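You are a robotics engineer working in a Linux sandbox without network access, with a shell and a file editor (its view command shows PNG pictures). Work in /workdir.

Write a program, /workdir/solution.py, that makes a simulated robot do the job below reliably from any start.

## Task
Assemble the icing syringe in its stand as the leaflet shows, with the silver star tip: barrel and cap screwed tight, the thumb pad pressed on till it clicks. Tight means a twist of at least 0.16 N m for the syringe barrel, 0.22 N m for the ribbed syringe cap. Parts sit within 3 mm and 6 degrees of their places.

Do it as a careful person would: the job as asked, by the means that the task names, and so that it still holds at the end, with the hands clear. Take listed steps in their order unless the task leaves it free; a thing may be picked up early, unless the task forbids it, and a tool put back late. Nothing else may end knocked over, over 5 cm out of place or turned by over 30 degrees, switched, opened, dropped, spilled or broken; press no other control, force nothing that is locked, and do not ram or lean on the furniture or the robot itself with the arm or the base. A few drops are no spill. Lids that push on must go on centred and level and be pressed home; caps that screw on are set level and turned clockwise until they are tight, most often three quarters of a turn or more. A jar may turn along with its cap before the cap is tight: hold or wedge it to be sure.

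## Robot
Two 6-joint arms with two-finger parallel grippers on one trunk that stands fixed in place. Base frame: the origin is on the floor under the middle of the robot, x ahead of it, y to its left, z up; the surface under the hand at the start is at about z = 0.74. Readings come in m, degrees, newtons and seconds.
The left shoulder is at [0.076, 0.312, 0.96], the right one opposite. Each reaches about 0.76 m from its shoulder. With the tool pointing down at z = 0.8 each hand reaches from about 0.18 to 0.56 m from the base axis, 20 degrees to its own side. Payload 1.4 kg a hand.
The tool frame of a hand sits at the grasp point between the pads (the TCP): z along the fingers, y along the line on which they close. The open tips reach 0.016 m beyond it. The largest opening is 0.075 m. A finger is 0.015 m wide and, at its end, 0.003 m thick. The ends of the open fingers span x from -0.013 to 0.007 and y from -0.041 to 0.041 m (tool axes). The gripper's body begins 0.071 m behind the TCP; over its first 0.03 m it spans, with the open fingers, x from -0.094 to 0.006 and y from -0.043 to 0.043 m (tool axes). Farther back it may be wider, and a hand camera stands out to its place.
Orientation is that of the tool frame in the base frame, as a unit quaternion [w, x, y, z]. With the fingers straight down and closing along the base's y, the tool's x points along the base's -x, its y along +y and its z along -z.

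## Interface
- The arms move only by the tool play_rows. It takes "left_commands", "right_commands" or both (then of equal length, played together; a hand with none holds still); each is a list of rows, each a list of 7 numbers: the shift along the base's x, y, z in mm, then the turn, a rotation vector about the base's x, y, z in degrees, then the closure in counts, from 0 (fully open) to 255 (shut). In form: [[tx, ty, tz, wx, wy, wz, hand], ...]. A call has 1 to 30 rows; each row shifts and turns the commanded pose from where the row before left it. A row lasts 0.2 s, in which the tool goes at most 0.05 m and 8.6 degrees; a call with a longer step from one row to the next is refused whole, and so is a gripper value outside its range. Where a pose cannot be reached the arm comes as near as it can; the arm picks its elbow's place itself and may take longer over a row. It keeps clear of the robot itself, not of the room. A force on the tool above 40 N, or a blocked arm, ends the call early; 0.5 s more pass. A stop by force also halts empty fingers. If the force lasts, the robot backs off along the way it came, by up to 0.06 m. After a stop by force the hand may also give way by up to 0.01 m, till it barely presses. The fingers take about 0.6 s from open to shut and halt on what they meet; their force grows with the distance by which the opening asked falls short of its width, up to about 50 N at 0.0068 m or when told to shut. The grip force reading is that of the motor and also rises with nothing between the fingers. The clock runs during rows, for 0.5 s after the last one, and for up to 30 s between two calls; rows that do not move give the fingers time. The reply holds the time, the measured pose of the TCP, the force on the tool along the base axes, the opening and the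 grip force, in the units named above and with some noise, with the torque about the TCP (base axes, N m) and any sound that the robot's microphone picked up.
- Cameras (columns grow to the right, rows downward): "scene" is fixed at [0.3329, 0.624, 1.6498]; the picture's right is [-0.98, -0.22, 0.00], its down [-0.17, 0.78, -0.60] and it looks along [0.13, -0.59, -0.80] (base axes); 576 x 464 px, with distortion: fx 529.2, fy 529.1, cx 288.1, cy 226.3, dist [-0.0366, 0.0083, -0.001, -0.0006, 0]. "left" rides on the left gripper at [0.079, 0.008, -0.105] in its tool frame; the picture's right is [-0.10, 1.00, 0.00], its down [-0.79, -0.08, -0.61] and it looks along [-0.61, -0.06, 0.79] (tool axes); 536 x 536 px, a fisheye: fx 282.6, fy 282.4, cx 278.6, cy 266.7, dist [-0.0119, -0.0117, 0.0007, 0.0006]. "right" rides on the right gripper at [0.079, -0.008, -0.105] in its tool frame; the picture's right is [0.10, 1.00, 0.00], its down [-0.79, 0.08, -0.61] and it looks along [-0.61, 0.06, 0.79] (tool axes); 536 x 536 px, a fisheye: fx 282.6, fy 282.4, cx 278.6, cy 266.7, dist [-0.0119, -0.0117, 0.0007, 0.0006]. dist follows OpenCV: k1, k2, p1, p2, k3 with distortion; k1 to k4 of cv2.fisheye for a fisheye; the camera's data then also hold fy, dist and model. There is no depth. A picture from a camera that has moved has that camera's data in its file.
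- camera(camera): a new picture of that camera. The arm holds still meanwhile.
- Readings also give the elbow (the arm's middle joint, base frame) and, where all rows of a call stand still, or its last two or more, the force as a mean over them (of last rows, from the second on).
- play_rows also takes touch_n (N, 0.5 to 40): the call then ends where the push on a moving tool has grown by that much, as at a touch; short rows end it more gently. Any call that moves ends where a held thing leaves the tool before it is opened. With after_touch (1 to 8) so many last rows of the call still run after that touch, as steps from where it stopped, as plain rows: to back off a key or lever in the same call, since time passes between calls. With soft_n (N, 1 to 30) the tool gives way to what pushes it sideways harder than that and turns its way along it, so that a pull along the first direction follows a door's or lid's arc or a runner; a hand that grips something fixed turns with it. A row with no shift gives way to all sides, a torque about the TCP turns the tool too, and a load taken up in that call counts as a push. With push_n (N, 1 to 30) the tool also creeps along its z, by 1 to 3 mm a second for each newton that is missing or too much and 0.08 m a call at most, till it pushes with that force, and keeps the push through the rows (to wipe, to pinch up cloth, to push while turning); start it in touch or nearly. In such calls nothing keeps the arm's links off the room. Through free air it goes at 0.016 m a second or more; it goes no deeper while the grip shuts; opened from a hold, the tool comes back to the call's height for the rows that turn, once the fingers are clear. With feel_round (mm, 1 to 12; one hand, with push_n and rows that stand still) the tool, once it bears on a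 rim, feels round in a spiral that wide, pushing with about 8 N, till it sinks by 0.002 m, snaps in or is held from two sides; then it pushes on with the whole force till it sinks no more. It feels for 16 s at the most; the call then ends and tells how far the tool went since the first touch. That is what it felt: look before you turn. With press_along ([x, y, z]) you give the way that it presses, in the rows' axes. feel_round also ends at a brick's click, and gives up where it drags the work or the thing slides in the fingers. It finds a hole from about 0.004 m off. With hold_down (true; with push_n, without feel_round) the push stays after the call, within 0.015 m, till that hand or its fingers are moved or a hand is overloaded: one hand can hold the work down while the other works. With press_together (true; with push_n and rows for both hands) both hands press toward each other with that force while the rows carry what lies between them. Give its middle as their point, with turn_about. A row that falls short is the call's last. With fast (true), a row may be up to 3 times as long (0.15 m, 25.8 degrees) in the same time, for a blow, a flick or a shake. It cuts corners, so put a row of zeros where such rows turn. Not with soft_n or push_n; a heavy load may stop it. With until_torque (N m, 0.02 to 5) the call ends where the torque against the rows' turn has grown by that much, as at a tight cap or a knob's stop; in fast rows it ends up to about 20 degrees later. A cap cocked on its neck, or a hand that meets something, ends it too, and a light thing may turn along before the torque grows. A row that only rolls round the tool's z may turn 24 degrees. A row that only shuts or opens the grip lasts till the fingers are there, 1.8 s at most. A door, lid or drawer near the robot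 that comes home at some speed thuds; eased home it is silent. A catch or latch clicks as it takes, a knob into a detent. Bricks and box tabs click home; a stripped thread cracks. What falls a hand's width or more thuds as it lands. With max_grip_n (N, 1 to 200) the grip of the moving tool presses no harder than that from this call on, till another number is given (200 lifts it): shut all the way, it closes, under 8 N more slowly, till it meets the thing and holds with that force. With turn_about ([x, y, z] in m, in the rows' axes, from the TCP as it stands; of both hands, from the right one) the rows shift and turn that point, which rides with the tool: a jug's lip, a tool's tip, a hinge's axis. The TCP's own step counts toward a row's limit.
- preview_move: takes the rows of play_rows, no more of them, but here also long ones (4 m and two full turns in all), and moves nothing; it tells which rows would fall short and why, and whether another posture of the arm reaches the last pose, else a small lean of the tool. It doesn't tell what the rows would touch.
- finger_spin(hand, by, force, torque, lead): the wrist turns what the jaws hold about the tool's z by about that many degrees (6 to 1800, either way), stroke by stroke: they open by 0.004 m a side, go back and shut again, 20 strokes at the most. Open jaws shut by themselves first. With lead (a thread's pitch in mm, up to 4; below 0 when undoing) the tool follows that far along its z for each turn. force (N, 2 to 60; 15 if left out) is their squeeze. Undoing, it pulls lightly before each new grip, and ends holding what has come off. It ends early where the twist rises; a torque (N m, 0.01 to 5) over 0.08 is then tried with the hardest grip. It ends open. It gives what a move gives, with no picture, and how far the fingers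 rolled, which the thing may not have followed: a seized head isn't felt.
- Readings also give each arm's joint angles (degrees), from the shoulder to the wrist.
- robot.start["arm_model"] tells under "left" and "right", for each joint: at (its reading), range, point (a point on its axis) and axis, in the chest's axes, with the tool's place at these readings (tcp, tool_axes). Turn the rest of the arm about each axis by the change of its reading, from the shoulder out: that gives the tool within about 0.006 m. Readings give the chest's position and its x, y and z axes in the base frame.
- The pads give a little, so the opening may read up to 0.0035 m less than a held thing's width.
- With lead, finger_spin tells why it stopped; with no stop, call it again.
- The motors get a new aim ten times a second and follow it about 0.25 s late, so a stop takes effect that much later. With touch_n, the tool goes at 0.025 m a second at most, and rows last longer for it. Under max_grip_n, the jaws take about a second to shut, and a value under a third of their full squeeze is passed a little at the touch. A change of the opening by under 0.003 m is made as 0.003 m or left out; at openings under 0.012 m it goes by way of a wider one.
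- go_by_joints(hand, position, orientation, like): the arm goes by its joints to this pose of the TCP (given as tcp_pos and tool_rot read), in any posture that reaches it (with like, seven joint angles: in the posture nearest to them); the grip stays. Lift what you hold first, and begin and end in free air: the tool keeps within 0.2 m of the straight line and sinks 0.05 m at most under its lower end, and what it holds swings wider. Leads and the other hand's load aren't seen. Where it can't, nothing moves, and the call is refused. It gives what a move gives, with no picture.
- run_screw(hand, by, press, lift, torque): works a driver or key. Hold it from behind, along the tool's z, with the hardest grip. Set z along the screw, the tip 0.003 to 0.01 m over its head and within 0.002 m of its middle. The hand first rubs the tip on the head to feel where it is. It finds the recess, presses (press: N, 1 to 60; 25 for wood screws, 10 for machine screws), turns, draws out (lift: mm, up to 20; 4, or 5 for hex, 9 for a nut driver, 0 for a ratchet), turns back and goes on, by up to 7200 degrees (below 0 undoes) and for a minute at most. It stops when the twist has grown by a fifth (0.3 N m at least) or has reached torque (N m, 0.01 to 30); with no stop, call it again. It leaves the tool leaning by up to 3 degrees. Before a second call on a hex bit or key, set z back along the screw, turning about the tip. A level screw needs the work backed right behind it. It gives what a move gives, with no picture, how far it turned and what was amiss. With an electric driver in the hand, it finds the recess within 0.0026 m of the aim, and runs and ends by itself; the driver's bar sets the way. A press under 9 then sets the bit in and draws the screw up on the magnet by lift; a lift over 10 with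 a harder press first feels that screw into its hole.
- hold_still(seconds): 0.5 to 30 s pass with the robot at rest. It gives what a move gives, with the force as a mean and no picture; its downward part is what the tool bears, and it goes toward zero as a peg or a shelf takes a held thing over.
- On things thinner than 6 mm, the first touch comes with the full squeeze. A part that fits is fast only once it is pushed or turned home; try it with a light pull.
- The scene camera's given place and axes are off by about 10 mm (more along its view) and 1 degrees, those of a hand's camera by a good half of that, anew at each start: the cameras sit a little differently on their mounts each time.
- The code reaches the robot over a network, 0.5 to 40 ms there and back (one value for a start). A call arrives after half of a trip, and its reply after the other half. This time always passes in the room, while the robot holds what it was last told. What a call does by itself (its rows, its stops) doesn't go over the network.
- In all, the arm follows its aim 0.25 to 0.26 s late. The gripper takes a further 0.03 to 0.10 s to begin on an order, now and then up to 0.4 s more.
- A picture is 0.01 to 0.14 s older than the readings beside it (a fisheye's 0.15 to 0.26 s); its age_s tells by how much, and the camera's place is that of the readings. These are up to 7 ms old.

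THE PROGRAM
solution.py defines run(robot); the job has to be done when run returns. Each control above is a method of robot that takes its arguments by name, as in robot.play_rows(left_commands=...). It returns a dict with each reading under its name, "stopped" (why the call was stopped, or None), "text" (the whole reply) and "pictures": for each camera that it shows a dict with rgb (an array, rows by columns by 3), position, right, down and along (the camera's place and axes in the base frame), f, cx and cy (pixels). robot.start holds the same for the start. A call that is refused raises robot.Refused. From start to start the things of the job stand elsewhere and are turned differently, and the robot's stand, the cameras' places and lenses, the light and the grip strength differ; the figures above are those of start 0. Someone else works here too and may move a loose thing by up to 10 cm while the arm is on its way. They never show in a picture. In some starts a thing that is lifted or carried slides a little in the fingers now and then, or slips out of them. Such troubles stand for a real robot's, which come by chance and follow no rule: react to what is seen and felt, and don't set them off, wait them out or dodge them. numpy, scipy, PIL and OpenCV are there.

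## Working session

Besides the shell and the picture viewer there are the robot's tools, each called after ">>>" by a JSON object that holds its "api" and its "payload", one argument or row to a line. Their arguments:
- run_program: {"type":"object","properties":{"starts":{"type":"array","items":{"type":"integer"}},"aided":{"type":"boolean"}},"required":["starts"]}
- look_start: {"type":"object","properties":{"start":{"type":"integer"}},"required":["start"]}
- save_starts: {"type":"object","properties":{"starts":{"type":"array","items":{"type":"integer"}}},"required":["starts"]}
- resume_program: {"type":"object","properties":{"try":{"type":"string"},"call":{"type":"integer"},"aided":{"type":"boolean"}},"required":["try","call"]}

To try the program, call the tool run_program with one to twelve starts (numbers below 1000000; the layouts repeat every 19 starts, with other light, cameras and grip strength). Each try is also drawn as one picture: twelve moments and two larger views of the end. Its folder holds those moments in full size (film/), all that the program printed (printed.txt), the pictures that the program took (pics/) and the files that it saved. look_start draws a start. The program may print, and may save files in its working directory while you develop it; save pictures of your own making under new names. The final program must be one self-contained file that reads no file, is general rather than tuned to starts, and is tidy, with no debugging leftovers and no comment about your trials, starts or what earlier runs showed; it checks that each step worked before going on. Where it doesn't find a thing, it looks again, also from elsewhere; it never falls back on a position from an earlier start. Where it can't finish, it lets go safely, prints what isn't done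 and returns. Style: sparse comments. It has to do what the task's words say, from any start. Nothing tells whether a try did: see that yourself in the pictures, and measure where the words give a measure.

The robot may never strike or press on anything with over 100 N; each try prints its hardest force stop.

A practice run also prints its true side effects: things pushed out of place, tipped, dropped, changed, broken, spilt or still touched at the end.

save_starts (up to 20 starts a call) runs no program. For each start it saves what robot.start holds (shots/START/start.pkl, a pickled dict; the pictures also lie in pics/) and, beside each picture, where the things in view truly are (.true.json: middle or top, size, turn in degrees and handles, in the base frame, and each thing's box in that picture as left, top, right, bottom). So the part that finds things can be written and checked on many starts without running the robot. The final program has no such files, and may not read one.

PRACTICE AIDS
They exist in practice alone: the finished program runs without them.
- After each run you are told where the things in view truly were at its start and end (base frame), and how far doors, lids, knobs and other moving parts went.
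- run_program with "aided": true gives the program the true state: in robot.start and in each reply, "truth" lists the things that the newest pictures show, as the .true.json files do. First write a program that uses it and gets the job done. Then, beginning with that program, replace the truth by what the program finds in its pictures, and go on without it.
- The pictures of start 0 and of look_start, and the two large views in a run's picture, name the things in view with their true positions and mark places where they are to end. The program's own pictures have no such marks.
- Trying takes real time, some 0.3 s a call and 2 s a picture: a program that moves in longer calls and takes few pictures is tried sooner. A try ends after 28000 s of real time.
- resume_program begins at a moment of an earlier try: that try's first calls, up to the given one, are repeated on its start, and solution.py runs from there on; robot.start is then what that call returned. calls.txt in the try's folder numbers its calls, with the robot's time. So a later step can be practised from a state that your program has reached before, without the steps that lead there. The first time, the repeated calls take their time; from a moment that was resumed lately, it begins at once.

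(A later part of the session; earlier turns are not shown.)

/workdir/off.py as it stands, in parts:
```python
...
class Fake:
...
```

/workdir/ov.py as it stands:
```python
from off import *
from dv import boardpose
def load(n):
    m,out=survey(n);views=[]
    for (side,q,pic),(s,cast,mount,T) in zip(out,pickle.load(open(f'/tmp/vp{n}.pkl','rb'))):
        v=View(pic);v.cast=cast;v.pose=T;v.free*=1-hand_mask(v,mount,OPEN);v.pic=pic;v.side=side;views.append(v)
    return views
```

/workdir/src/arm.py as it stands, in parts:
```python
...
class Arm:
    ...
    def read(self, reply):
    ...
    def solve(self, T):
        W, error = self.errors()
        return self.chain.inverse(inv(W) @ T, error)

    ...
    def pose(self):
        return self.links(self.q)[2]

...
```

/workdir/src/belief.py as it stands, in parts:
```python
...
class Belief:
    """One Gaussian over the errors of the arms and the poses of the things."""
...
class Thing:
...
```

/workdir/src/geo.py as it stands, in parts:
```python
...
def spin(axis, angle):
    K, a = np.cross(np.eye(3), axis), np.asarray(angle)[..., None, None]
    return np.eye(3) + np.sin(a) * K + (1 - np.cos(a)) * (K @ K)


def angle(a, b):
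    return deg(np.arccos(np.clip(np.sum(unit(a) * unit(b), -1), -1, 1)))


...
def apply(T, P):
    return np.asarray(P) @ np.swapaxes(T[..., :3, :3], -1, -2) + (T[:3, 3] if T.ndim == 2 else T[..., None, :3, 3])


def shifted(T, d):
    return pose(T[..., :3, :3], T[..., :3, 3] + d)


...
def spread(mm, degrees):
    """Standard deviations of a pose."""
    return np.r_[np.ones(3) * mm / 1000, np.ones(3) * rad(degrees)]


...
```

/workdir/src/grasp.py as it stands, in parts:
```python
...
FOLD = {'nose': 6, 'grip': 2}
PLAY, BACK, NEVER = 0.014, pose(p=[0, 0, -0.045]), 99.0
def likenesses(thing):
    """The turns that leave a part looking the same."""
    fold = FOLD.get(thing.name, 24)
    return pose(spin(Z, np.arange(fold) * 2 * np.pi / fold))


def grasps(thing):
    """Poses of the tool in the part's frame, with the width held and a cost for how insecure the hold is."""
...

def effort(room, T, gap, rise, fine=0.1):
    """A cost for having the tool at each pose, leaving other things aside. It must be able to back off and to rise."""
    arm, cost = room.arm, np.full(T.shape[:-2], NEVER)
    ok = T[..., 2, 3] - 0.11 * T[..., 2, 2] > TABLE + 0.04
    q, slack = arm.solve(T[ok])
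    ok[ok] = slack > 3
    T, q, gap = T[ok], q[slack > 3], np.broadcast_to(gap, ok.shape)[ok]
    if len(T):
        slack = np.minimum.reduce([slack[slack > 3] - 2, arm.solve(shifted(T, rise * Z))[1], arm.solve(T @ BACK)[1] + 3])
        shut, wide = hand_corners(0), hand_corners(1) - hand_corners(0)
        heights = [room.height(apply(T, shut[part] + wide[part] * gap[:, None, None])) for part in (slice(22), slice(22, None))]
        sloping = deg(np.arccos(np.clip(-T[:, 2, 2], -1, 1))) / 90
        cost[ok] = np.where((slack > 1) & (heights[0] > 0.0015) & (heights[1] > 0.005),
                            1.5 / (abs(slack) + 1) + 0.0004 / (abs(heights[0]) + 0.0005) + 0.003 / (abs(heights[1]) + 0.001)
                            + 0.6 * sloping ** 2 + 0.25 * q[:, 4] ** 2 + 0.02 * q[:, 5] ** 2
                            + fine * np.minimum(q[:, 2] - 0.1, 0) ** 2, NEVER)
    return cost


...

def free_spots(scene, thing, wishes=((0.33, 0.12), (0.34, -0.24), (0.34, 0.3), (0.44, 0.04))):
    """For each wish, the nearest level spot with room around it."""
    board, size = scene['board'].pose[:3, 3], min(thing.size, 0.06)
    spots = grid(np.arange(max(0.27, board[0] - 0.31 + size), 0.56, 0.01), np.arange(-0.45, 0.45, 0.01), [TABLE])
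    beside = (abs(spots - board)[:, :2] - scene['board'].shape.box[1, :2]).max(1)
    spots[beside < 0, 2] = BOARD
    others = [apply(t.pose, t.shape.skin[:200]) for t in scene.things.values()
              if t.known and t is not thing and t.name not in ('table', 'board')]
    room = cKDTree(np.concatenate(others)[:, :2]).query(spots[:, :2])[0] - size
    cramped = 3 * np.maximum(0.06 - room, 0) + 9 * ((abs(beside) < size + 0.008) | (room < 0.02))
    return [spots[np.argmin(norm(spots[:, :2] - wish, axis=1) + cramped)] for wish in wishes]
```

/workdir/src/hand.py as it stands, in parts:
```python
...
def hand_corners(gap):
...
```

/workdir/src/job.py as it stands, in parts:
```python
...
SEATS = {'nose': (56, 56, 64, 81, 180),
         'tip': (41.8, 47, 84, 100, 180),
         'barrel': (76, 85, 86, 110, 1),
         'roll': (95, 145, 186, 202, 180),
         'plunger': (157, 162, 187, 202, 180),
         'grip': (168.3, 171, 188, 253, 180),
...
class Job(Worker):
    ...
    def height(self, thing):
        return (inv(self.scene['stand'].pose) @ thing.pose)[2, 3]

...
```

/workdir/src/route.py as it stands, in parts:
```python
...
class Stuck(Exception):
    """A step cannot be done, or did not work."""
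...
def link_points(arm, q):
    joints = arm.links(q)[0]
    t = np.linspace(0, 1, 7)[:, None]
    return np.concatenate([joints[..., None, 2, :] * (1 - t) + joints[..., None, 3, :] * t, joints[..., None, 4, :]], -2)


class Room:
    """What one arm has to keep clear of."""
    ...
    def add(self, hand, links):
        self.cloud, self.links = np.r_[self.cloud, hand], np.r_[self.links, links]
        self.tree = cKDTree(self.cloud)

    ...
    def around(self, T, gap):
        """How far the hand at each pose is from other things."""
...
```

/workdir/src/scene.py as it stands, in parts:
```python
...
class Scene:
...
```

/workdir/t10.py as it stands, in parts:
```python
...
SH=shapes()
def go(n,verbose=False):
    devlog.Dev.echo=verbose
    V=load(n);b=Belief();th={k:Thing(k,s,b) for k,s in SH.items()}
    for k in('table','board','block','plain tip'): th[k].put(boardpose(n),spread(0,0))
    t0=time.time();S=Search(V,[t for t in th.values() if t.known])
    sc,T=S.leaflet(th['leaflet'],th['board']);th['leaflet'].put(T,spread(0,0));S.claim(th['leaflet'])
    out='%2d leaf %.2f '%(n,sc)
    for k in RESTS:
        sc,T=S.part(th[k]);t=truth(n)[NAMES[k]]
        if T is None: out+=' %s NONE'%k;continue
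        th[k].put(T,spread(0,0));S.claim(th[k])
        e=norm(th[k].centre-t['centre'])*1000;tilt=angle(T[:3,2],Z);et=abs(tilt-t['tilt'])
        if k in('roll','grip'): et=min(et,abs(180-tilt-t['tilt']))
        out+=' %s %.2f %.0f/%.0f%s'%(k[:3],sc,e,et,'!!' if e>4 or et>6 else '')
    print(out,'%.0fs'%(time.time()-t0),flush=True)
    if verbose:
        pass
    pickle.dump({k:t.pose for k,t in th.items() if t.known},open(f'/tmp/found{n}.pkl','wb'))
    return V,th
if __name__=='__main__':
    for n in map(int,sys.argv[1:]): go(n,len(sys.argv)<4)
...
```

```bash
cd /workdir && cp -r src src_v1 && python - <<'E'
s=open('src/grasp.py').read()
a=s.index("def effort(");b=s.index("def free_spots(")
s=s[:a]+'''def effort(room, T, gap, rise, fine=0.1, margin=0.0):
    """A cost for having the tool at each pose, leaving other things aside. It must be able to back off and to rise."""
    arm, cost = room.arm, np.full(T.shape[:-2], NEVER)
    ok = T[..., 2, 3] - 0.11 * T[..., 2, 2] > TABLE + 0.04
    q, slack = arm.solve(T[ok])
    ok[ok] = slack > 2
    T, q, gap = T[ok], q[slack > 2], np.broadcast_to(gap, ok.shape)[ok]
    if len(T):
        slack = np.minimum.reduce([slack[slack > 2] - 1, arm.solve(shifted(T, rise * Z))[1], arm.solve(T @ BACK)[1] + 3])
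        shut, wide = hand_corners(0), hand_corners(1) - hand_corners(0)
        tips, body = (room.height(apply(T, shut[part] + wide[part] * gap[:, None, None])) - margin
                      for part in (slice(22), slice(22, None)))
        sloping = deg(np.arccos(np.clip(-T[:, 2, 2], -1, 1))) / 90
        cost[ok] = np.where((slack > 1 + 1500 * margin) & (tips > 0.001) & (body > 0.004),
                            1.5 / (abs(slack) + 1) + 0.0004 / (abs(tips) + 0.0005) + 0.003 / (abs(body) + 0.001)
                            + 0.6 * sloping ** 2 + 0.25 * q[:, 4] ** 2 + 0.02 * q[:, 5] ** 2
                            + fine * np.minimum(q[:, 2] - 0.1, 0) ** 2, NEVER)
    return cost


def crowding(room, T, gap, margin=0.0):
    """A cost for how near the hand comes to other things at each pose: shut, open, and on its way there."""
    gap = np.reshape(gap, (-1, 1))
    near = [room.around(T @ pose(p=[0, 0, -back]), gap) - back / 12 for back in (0, 0.02, 0.045)]
    near += [room.around(T, gap - PLAY), room.tree.query(link_points(room.arm, room.arm.solve(T)[0]))[0].min(1) - 0.05]
    near = np.min(near, 0) - margin
    return np.where(near > 0.001, 0.003 / (abs(near) + 0.001), NEVER)


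def cheapest(room, T, gap, cost):
    """The cost and index of the best pose once other things are counted in."""
    T, gap, order = T.reshape(-1, 4, 4), np.broadcast_to(gap, cost.shape).ravel(), np.argsort(cost, axis=None)
    best = NEVER, 0
    for i in range(0, min(len(order), 3600), 60):
        some = order[i:i + 60]
        if cost.flat[some[0]] + 0.05 > best[0]:
            break
        total = cost.flat[some] + crowding(room, T[some], gap[some])
        best = min(best, (total.min(), some[np.argmin(total)]))
    return best[0], np.unravel_index(best[1], cost.shape)


class Goal:
    """Poses in which a part may be let go: rows of equally good ones, each row higher and worse than the one before."""

    def __init__(self, poses, rise, steepest=180, sides=('left', 'right'), other_hand=None):
        self.poses, self.rise, self.steepest, self.sides, self.other_hand = poses, rise, steepest, sides, other_hand


class Plan:
    """How to get a part from where it is to its goal, with fresh grips on the way if need be."""
    LYING = {'tip': 82, 'plunger': 99, 'barrel': 90, 'roll': 90, 'pad': 96, 'cap': 90, 'nose': 90}
    REGRIP, MARGIN = 1.0, 0.0012

    def __init__(self, scene, thing, goal):
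        self.scene, self.thing, self.goal = scene, thing, goal
        self.rooms = {arm: Room(scene, arm, [thing], False) for arm in scene.arms}
        self.G, self.width, self.insecure = grasps(thing)
        self.turns = likenesses(thing)
        self.value = {arm: self.to_goal(arm, self.G, self.width, self.MARGIN)[0] + self.insecure for arm in scene.arms}
        self.direct, self.stops = min(value.min() for value in self.value.values()), None

    def tools(self, poses, G):
        return (np.reshape(poses, (-1, 1, 1, 4, 4)) @ self.turns) @ G[:, None]

    def to_goal(self, arm, G, width, margin):
        """The cost of reaching the goal with each grasp, and the tool's pose there."""
        goal, value, best = self.goal, np.full(len(G), NEVER), G.copy()
        room = Room(self.scene, arm, [self.thing], False)
        if goal.other_hand:
            room.add(*goal.other_hand)
        usable = np.flatnonzero((angle(G[:, :3, 2], -Z) <= goal.steepest + (0 if margin else 7)) & (arm.side in goal.sides))
        for poses in goal.poses[:len(goal.poses) * len(usable)]:
            higher = poses[0, 2, 3] - goal.poses[0, 0, 2, 3]
            T = np.swapaxes(self.tools(poses, G[usable]), 0, 1).reshape(len(usable), -1, 4, 4)
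            cost = 1.5 * effort(room, T, width[usable, None] + PLAY, goal.rise - higher, 1.5, margin) + 30 * higher
            for k in np.argsort(cost, 1).T[:24 if goal.other_hand or not margin else 2]:
                i = np.flatnonzero(cost[np.arange(len(k)), k] + 0.1 < value[usable])
                if len(i):
                    total = cost[i, k[i]] + crowding(room, T[i, k[i]], width[usable[i]] + PLAY, margin)
                    i, total = (v[total < value[usable[i]]] for v in (i, total))
                    value[usable[i]], best[usable[i]] = total, T[i, k[i]]
        return value, best

    def find_stops(self):
        """Poses in which the part could be put down, and what it costs to go on from each."""
        name, poses, extra = self.thing.name, [], []
        rests = [(0, a) for a in range(0, 360 // FOLD.get(name, 24), 15)] * (name != 'tip')
        rests += [(self.LYING[name], a) for a in range(0, 360, 30)] if name in self.LYING else []
        for spot in free_spots(self.scene, self.thing):
            for tilt, turn in rests:
                R = spin(Z, rad(turn)) @ spin(Y, rad(tilt))
                poses.append(pose(R, spot - [*(R @ self.thing.middle)[:2], (self.thing.shape.P @ R[2]).min()]))
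                extra.append(self.REGRIP + tilt / 100)
        self.stops = np.array(poses)
        T = self.tools(self.stops, self.G)
        visits = {arm: effort(room, T, self.width[:, None] + PLAY, 0.03, margin=self.MARGIN).min(2) + 0.1
                  for arm, room in self.rooms.items()}
        for _ in range(3):
            self.onward = extra + np.min([(visits[arm] + self.value[arm]).min(1) for arm in visits], 0)
            for arm in visits:
                self.value[arm] = np.minimum(self.value[arm], (visits[arm].T + self.onward).min(1) + self.insecure)

    def pick(self):
        """The arm, grasp and width for taking the part up."""
        T, options = self.tools(self.thing.pose, self.G)[0], []
        for arm, room in self.rooms.items():
            gap = self.width[:, None] + PLAY
            cost, (c, k) = cheapest(room, T, gap, effort(room, T, gap, 0.03) + self.value[arm][:, None])
            options.append((cost, arm, self.turns[k] @ self.G[c], self.width[c]))
        self.cost, *best = min(options, key=lambda o: o[0])
        if self.cost > self.direct + self.REGRIP + 1 and self.stops is None:
            self.find_stops()
            return self.pick()
        if self.cost >= NEVER:
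            raise Stuck('there is no way to take the %s' % self.thing.name)
        return best

    def place(self, arm):
        """Where to take the part as it is now held, and whether that is its goal."""
        G, room, width = (inv(self.thing.pose) @ arm.pose)[None], self.rooms[arm], np.array([arm.gap + 0.001])
        (cost,), (T,) = self.to_goal(arm, G, width, 0)
        options = [(cost, T @ inv(G[0]), True)]
        if cost > self.direct + self.REGRIP + 1:
            if self.stops is None:
                self.find_stops()
            T = self.tools(self.stops, G)
            cost, (i, _, k) = cheapest(room, T, width + PLAY, effort(room, T, width + PLAY, 0.03) + self.onward[:, None, None])
            options.append((cost + 0.5, self.stops[i] @ self.turns[k], False))
        self.cost, *best = min(options, key=lambda o: o[0])
        if self.cost >= NEVER:
            raise Stuck('there is nowhere to take the %s' % self.thing.name)
        return best


'''+s[b:]
s=s.replace('''    fold = FOLD.get(thing.name, 24)
    return pose(spin(Z, np.arange(fold) * 2 * np.pi / fold))
''','''    fold = FOLD.get(thing.name, 24)
    turns = pose(spin(Z, np.arange(fold) * 2 * np.pi / fold))
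    return np.r_[turns, turns @ pose(DOWN, thing.height * Z)] if thing.name == 'roll' else turns
''')
open('src/grasp.py','w').write(s)
E
cat > t12.py <<'E'
"offline planner test"
from t10 import *
from job import *
def setup(n):
    r=Fake(n);S=Scene.__new__(Scene);S.belief=Belief();S.arms=[Arm(r,s,S.belief) for s in('left','right')]
    S.things={k:Thing(k,s,S.belief) for k,s in SH.items()}
    for k,T in pickle.load(open(f'/tmp/found{n}.pkl','rb')).items(): S[k].put(T,spread(0,0))
    J=Job.__new__(Job);J.scene=S
    return J,S
if __name__=='__main__':
  for n in map(int,sys.argv[1:]):
    J,S=setup(n);out='%2d'%n;t0=time.time()
    for k in ['stand',*SEATS]:
        t=S[k];goal=J.goal(k)
        if k=='stand': out+=' (%.2f %.2f)'%tuple(goal.poses[0,0,:2,3])
        out+=' |'+k[:3]
        try:
            P=Plan(S,t,goal)
            for i in range(4):
                arm,G,w=P.pick();T=t.pose@G;arm.q=arm.solve(T)[0];arm.gap=w-.001
                out+=' %s%.1f b%.0f l%.0f'%(arm.side[0].upper(),P.cost,angle(G[:3,2],-Z),angle(T[:3,2],-Z))
                dest,final=P.place(arm)
                t.put(dest,spread(0,0));out+='>%.0f'%angle((dest@G)[:3,2],-Z)
                if final:
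                    h=(dest@pose(p=t.middle))[2,3]-t.middle[2]-goal.poses[0,0,2,3]
                    if h>.001: out+='+%.0f'%(h*1000)
                    break
        except Stuck: out+=' STUCK!!!'
        t.put(goal.poses[0,0] if k=='stand' else S['stand'].pose@pose(p=[0,0,SEATS[k].seat]),spread(0,0))
    print(out,'%.0fs'%(time.time()-t0),flush=True)
E
ls /tmp/found*.pkl | wc -l
```

```text
19
```

```bash
cd /workdir && wc -l src/*.py && cat src/geo.py src/chain.py src/lens.py src/shape.py
```

```text
  175 src/arm.py
  145 src/belief.py
   71 src/chain.py
   72 src/devlog.py
  135 src/find.py
   92 src/geo.py
  187 src/grasp.py
   82 src/hand.py
  146 src/job.py
   26 src/lens.py
   50 src/parts.py
  100 src/route.py
   84 src/scene.py
  120 src/shape.py
   97 src/view.py
  137 src/work.py
 1719 total
import cv2
import numpy as np
from scipy import ndimage
from scipy.linalg import block_diag
from scipy.spatial.transform import Rotation

X, Y, Z = np.eye(3)
DOWN = np.diag([-1.0, 1.0, -1.0])
rad, deg, norm = np.radians, np.degrees, np.linalg.norm


def unit(v):
    v = np.asarray(v, float)
    return v / np.maximum(norm(v, axis=-1, keepdims=True), 1e-12)


def rot(v):
    return Rotation.from_rotvec(v).as_matrix()


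def rotvec(R):
    return Rotation.from_matrix(R).as_rotvec()


def spin(axis, angle):
    K, a = np.cross(np.eye(3), axis), np.asarray(angle)[..., None, None]
    return np.eye(3) + np.sin(a) * K + (1 - np.cos(a)) * (K @ K)


def angle(a, b):
    return deg(np.arccos(np.clip(np.sum(unit(a) * unit(b), -1), -1, 1)))


def align(a, b):
    """The least rotation that takes direction a to direction b."""
    c = np.cross(a, b)
    if norm(c) < 1e-9:
        c = np.cross(a, X if abs(a[0]) < 0.9 else Y)
    return rot(unit(c) * rad(angle(a, b)))


def pose(R=np.eye(3), p=(0, 0, 0)):
    R, p = np.asarray(R, float), np.asarray(p, float)
    T = np.zeros(np.broadcast_shapes(R.shape[:-2], p.shape[:-1]) + (4, 4))
    T[..., :3, :3], T[..., :3, 3], T[..., 3, 3] = R, p, 1
    return T


def inv(T):
    R = np.swapaxes(T[..., :3, :3], -1, -2)
    return pose(R, -(R @ T[..., :3, 3:])[..., 0])


def apply(T, P):
    return np.asarray(P) @ np.swapaxes(T[..., :3, :3], -1, -2) + (T[:3, 3] if T.ndim == 2 else T[..., None, :3, 3])


def shifted(T, d):
    return pose(T[..., :3, :3], T[..., :3, 3] + d)


def nudged(T, d):
    """T shifted by d[:3] and turned about its own origin by d[3:], both in the outer frame."""
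    return pose(rot(d[3:]) @ T[:3, :3], T[:3, 3] + d[:3])


def offset(A, B):
    """The nudge that takes pose A to pose B."""
    return np.r_[B[:3, 3] - A[:3, 3], rotvec(B[:3, :3] @ A[:3, :3].T)]


def leaning(heading, lean, roll=0.0):
    """Tool axes with the fingers leaning from straight down toward a heading (degrees)."""
    return spin(Z, rad(heading)) @ spin(Y, -rad(lean)) @ DOWN @ spin(Z, rad(roll))


def twists(R, p):
    """Shifts along the axes R and turns about them at p, as motions of the whole space."""
    return np.block([[R, np.cross(p, R.T).T], [np.zeros((3, 3)), R]])


def ramp(x, a, b):
    return np.float32(np.clip((x - a) / (b - a), 0, 1))


def spread(mm, degrees):
    """Standard deviations of a pose."""
    return np.r_[np.ones(3) * mm / 1000, np.ones(3) * rad(degrees)]


def grid(*axes):
    return np.stack(np.meshgrid(*axes, indexing='ij'), -1).reshape(-1, len(axes))
from geo import *


class Chain:
    """Closed-form kinematics of one arm, in angles that mean the same for both arms."""
    USED = [0, 1, 3, 4, 5, 6]
    ZERO = rad([0, 0, 90, 90, 90, 0])
    SHOULDER = np.array([0.02, 0.96])
    UPPER, FORE, WRIST = 0.264, np.array([0.245, 0.06]), 0.074
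    TCP = np.array([0.044, 0.0, 0.1663])
    WEIGHTS = np.array([9.8, 10.8, 4.4, 7.4]) * (np.arange(6)[:, None] < [2, 3, 4, 6])

    def __init__(self, model, side):
        self.base = np.array([*model['point'][0][:2], 0.0])
        self.sign = np.array([-1, 1, 1, 1, 1, 1] if side == 'left' else [1, 1, 1, 1, -1, -1])
        self.range = np.sort((rad(model['range'])[self.USED].T - self.ZERO) * self.sign, axis=0)

    def angles(self, reading):
        return (rad(reading)[self.USED] - self.ZERO) * self.sign

    def links(self, q):
        """Points on and directions of the six joint axes, and the tool's pose."""
        q = np.moveaxis(np.asarray(q, float), -1, 0)
        R1 = spin(Z, q[0])
        R2, R3, R4 = (R1 @ spin(Y, a) for a in np.cumsum(q[1:4], axis=0))
        R5 = R4 @ spin(X, q[4])
        R = R5 @ spin(Z, q[5]) @ DOWN
        shoulder = self.base + R1 @ [self.SHOULDER[0], 0, self.SHOULDER[1]]
        elbow = shoulder + R2 @ [0, 0, self.UPPER]
        pitch = elbow + R3 @ [self.FORE[0], 0, self.FORE[1]]
        wrist = pitch - R4 @ [0, 0, self.WRIST]
        points = np.stack([self.base + 0 * wrist, shoulder, elbow, pitch, wrist, wrist], -2)
        axes = np.stack([R1 @ Z, R1 @ Y, R1 @ Y, R1 @ Y, R4 @ X, R5 @ Z], -2)
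        return points, axes, pose(R, wrist + R @ self.TCP)

    def forward(self, q):
        return self.links(q)[2]

    def jacobian(self, q):
        points, axes, T = self.links(q)
        return np.vstack([np.cross(axes, T[:3, 3] - points).T, axes.T])

    def friction(self, q, borne):
        """Half width and middle of the band of commands within which each joint stays where it is."""
        points, axes, T = self.links(q)
        centres = np.concatenate([(points[..., 1:4, :] + points[..., 2:5, :]) / 2, points[..., 4:5, :] + 0.07 * T[..., None, :3, 2]], -2)
        levers = np.cross(centres[..., None, :, :] - points[..., None, :], -Z)
        load = np.sum(np.sum(levers * axes[..., None, :], -1) * self.WEIGHTS, -1)
        return (rad([0.48, 0.43, 1.05, 0.8, 0.88, 0.88] + abs(load - borne) * [0, 0.15, 0, 0.43, 0.5, 0]),
                rad([0, -0.08, -0.17, 0, 0, 0] - load * [0, 0.025, 0, 0.12, 0.9, 0]))

    def inverse(self, T, error=0):
        """Joint angles, and how many degrees they keep from their limits (negative: out of reach)."""
        R = T[..., :3, :3]
        wrist = T[..., :3, 3] - R @ self.TCP - self.base
        heading = np.arctan2(wrist[..., 1], wrist[..., 0])
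        M = spin(Z, -heading) @ R @ DOWN
        pitch = np.arctan2(M[..., 0, 2], M[..., 2, 2])
        yaw = -np.arcsin(np.clip(M[..., 1, 2], -1, 1))
        roll = np.arctan2(M[..., 1, 0], M[..., 1, 1])
        r = norm(wrist[..., :2], axis=-1) + self.WRIST * np.sin(pitch) - self.SHOULDER[0]
        h = wrist[..., 2] + self.WRIST * np.cos(pitch) - self.SHOULDER[1]
        fore = norm(self.FORE)
        cos = (r * r + h * h - self.UPPER ** 2 - fore ** 2) / (2 * self.UPPER * fore)
        bend = np.arccos(np.clip(cos, -1, 1))
        shoulder = np.arctan2(r, h) - np.arctan2(fore * np.sin(bend), self.UPPER + fore * np.cos(bend))
        elbow = bend - np.arctan2(*self.FORE)
        q = np.stack([heading, shoulder, elbow, pitch - shoulder - elbow, yaw, roll], -1) - error
        slack = deg(np.minimum(q - self.range[0], self.range[1] - q).min(-1))
        stretch = np.where(cos < 1, (deg(bend) - 16) / 2, -8 - 100 * (cos - 1))
        return q, np.minimum(slack, np.minimum(stretch, 200 * (norm(wrist[..., :2], axis=-1) - 0.07)))
from geo import *


class Lens:
    def __init__(self, pic):
        self.f = np.array([pic['f'], pic['fy']])
        self.c = np.array([pic['cx'], pic['cy']])
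        self.k = np.r_[np.asarray(pic['dist'])[3::-1], 1]

    def project(self, P):
        r = np.maximum(norm(P[..., :2], axis=-1), 1e-9)
        t = np.minimum(np.arctan2(r, P[..., 2]), 1.5)
        return self.c + self.f * P[..., :2] * (t * np.polyval(self.k, t * t) / r)[..., None]

    def rays(self, uv):
        m = (np.asarray(uv, float) - self.c) / self.f
        d = np.maximum(norm(m, axis=-1), 1e-9)
        t = d
        for _ in range(6):
            t = d / np.polyval(self.k, t * t)
        return np.concatenate([m * (np.sin(t) / d)[..., None], np.cos(t)[..., None]], -1)


def camera_pose(pic):
    R = np.array([pic['right'], pic['down'], pic['along']]).T
    return pose(Rotation.from_matrix(R).as_matrix(), pic['position'])
from geo import *


class Shape:
    """A solid of turned and extruded pieces (given in mm): its edges, and a voxel grid for what it hides."""

    def __init__(self, turned=(), prisms=(), cuts=(), lines=(), step=1.5, voxel=0.5, clear=False):
        self.step, self.voxel, self.clear = step, voxel, clear
        self.creases, self.cones = [], []
        for profile, *at in turned:
            self._turn(np.array(profile, float), np.array([*(at[0] if at else (0, 0)), 0.0]))
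        for outline, z0, z1 in prisms:
            self._extrude(np.array(outline, float), z0, z1, 1)
        for outline, z0, z1 in cuts:
            self._extrude(np.array(outline, float), z0, z1, -1)
        for r, z in lines:
            e = self._circle(r)
            self._add(r * e + z * Z, np.cross(Z, e), e, e, 2)
        P, tangent, n1, n2, kind, edge = map(np.concatenate, zip(*self.creases))
        self.cones = np.array(self.cones).reshape(-1, 8) / ([1000] * 5 + [1] * 3)
        self.box = np.array([P.min(0), P.max(0)]) / 1000
        self._fill(turned, prisms, cuts)
        P, e = P / 1000, 0.0015 * voxel
        real = np.where(kind == 1, self.holds(P + e * unit(n1 - n2)) & self.holds(P + e * unit(n2 - n1)),
                        self.holds(P - e * (n1 + n2)))
        self.P, self.tangent, self.n1, self.n2, self.kind, self.edge = (v[real] for v in (P, tangent, n1, n2, kind, edge))
        self._hollow()

    def _circle(self, r):
        a = np.linspace(0, 2 * np.pi, max(12, int(2 * np.pi * r / self.step)), endpoint=False)
        return np.stack([np.cos(a), np.sin(a), 0 * a], -1)

    def _add(self, P, tangent, n1, n2, kind):
        one = np.ones(len(P), int)
        self.creases.append([P, tangent + 0 * P, n1 + 0 * P, n2 + 0 * P, kind * one, len(self.creases) * one])

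    def _turn(self, profile, at):
        d = np.roll(profile, -1, 0) - profile
        normals = unit(d[:, ::-1] * [1, -1])
        for i, (r, z) in enumerate(profile):
            a, b = normals[i - 1], normals[i]
            if r > 0:
                e = self._circle(r)
                self._add(at + r * e + z * Z, np.cross(Z, e), a[0] * e + a[1] * Z, b[0] * e + b[1] * Z,
                          int(a[0] * b[1] < a[1] * b[0]))
            n = int(norm(d[i]) / self.step) if b[0] > 0.2 else 0
            for t in (np.arange(n) + 0.5) / max(n, 1):
                self.cones.append([*at, *(profile[i] + t * d[i]), *b, len(self.creases) - 1])

    def _extrude(self, outline, z0, z1, side):
        d = np.roll(outline, -1, 0) - outline
        normals = side * unit(np.c_[d[:, 1], -d[:, 0], 0 * d[:, 0]])
        for i, corner in enumerate(outline):
            n = max(1, int(norm(d[i]) / self.step))
            P = np.c_[corner + np.outer((np.arange(n) + 0.5) / n, d[i]), np.zeros(n)]
            self._add(P + z1 * Z, unit([*d[i], 0]), normals[i], Z, 0)
            self._add(P + z0 * Z, unit([*d[i], 0]), normals[i], -side * Z, int(side < 0))
            n = int((z1 - z0) / self.step)
            P = np.r_[corner, 0] + np.outer(z0 + (np.arange(n) + 0.5) / max(n, 1) * (z1 - z0), Z)
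            self._add(P, Z, normals[i - 1], normals[i], int(side * np.cross(normals[i - 1], normals[i])[2] < 0))

    def _fill(self, turned, prisms, cuts):
        self.low, high = self.box * 1000 + [[-2 * self.voxel], [2 * self.voxel]]
        x, y, z = (np.arange(a, b, self.voxel) + self.voxel / 2 for a, b in zip(self.low, high))
        grid = np.zeros((len(x), len(y), len(z)), bool)
        for profile, *at in turned:
            cx, cy = at[0] if at else (0, 0)
            r = np.round(np.hypot(x[:, None] - cx, y - cy) * 10).astype(int)
            section = np.zeros((r.max() + 1, 10 * int(z[-1] - z[0] + 2)), np.uint8)
            cv2.fillPoly(section, [np.int32(np.round((np.array(profile)[:, ::-1] - [z[0], 0]) * 10))], 1)
            grid |= (section[:, np.round((z - z[0]) * 10).astype(int)] > 0)[r]
        for pieces, value in ((prisms, True), (cuts, False)):
            for outline, z0, z1 in pieces:
                plan = np.zeros(grid.shape[:2], np.uint8)
                corners = (np.array(outline)[:, ::-1] - [y[0], x[0]]) / self.voxel
                cv2.fillPoly(plan, [np.int32(np.round(corners * 16))], 1, shift=4)
                grid[(plan > 0)[..., None] & (z > z0) & (z < z1)] = value
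        self.grid = grid

    def _hollow(self):
        grid, self.grid = self.grid, ndimage.binary_erosion(self.grid)
        skin = (np.argwhere(grid & ~self.grid) + 0.5) * self.voxel + self.low
        self.skin = np.random.default_rng(0).permutation(skin)[:3000] / 1000

    def holds(self, P):
        i = np.clip(((P * 1000 - self.low) / self.voxel).astype(np.int32), 0, np.array(self.grid.shape) - 1)
        return self.grid[i[..., 0], i[..., 1], i[..., 2]]

    def hides(self, P, eye):
        """Which of the points this solid hides from the eye."""
        d = unit(eye - P) + 1e-12
        a, b = (self.box[:, None] - P) / d
        near = np.maximum(np.minimum(a, b).max(1), 0.002 * self.voxel)
        far = np.minimum(np.maximum(a, b).min(1), norm(eye - P, axis=1))
        hit = near < far
        t = near[hit, None] + (far - near)[hit, None] * np.linspace(0, 1, 40) ** 1.3
        hit[hit] = self.holds(P[hit, None] + t[..., None] * d[hit, None]).any(1)
        return hit

    def contours(self, eye):
        """The edge points that the eye sees: place, tangent, outward side, kind (0 outline, 1 crease, 2 line), number."""
        to = unit(eye - self.P)
        f1, f2 = np.sum(to * self.n1, 1), np.sum(to * self.n2, 1)
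        outline = (self.kind == 0) & (f1 * f2 < 0)
        crease = (np.minimum(f1, f2) > 0) & (np.sum(self.n1 * self.n2, 1) < 0.9)
        keep = outline | crease | ((self.kind == 2) & (f1 > 0.25))
        at, (r, z, nr, nz, number) = self.cones[:, :3], self.cones[:, 3:].T
        e = eye - at
        cos = (r * nr - nz * (e[:, 2] - z)) / (nr * np.maximum(np.hypot(e[:, 0], e[:, 1]), 1e-6))
        found = [(self.P[keep], self.tangent[keep], (self.n1 + self.n2)[keep],
                  np.where(self.kind == 2, 2, ~outline)[keep], self.edge[keep])]
        for side in (-1, 1):
            a = np.arctan2(e[:, 1], e[:, 0]) + side * np.arccos(np.clip(cos, -1, 1))
            out = np.stack([np.cos(a), np.sin(a), 0 * a], -1)
            cone = (at + r[:, None] * out + np.outer(z, Z), np.outer(nr, Z) - nz[:, None] * out,
                    nr[:, None] * out + np.outer(nz, Z), np.zeros(len(a), int), 1000 + number.astype(int))
            found.append([v[abs(cos) < 1] for v in cone])
        found = [np.concatenate(v) for v in zip(*found)]
        seen = ~self.hides(found[0], eye) & ~self.holds(found[0] + unit(found[2]) * 0.003 * self.voxel)
        return [v[seen] for v in found]
```

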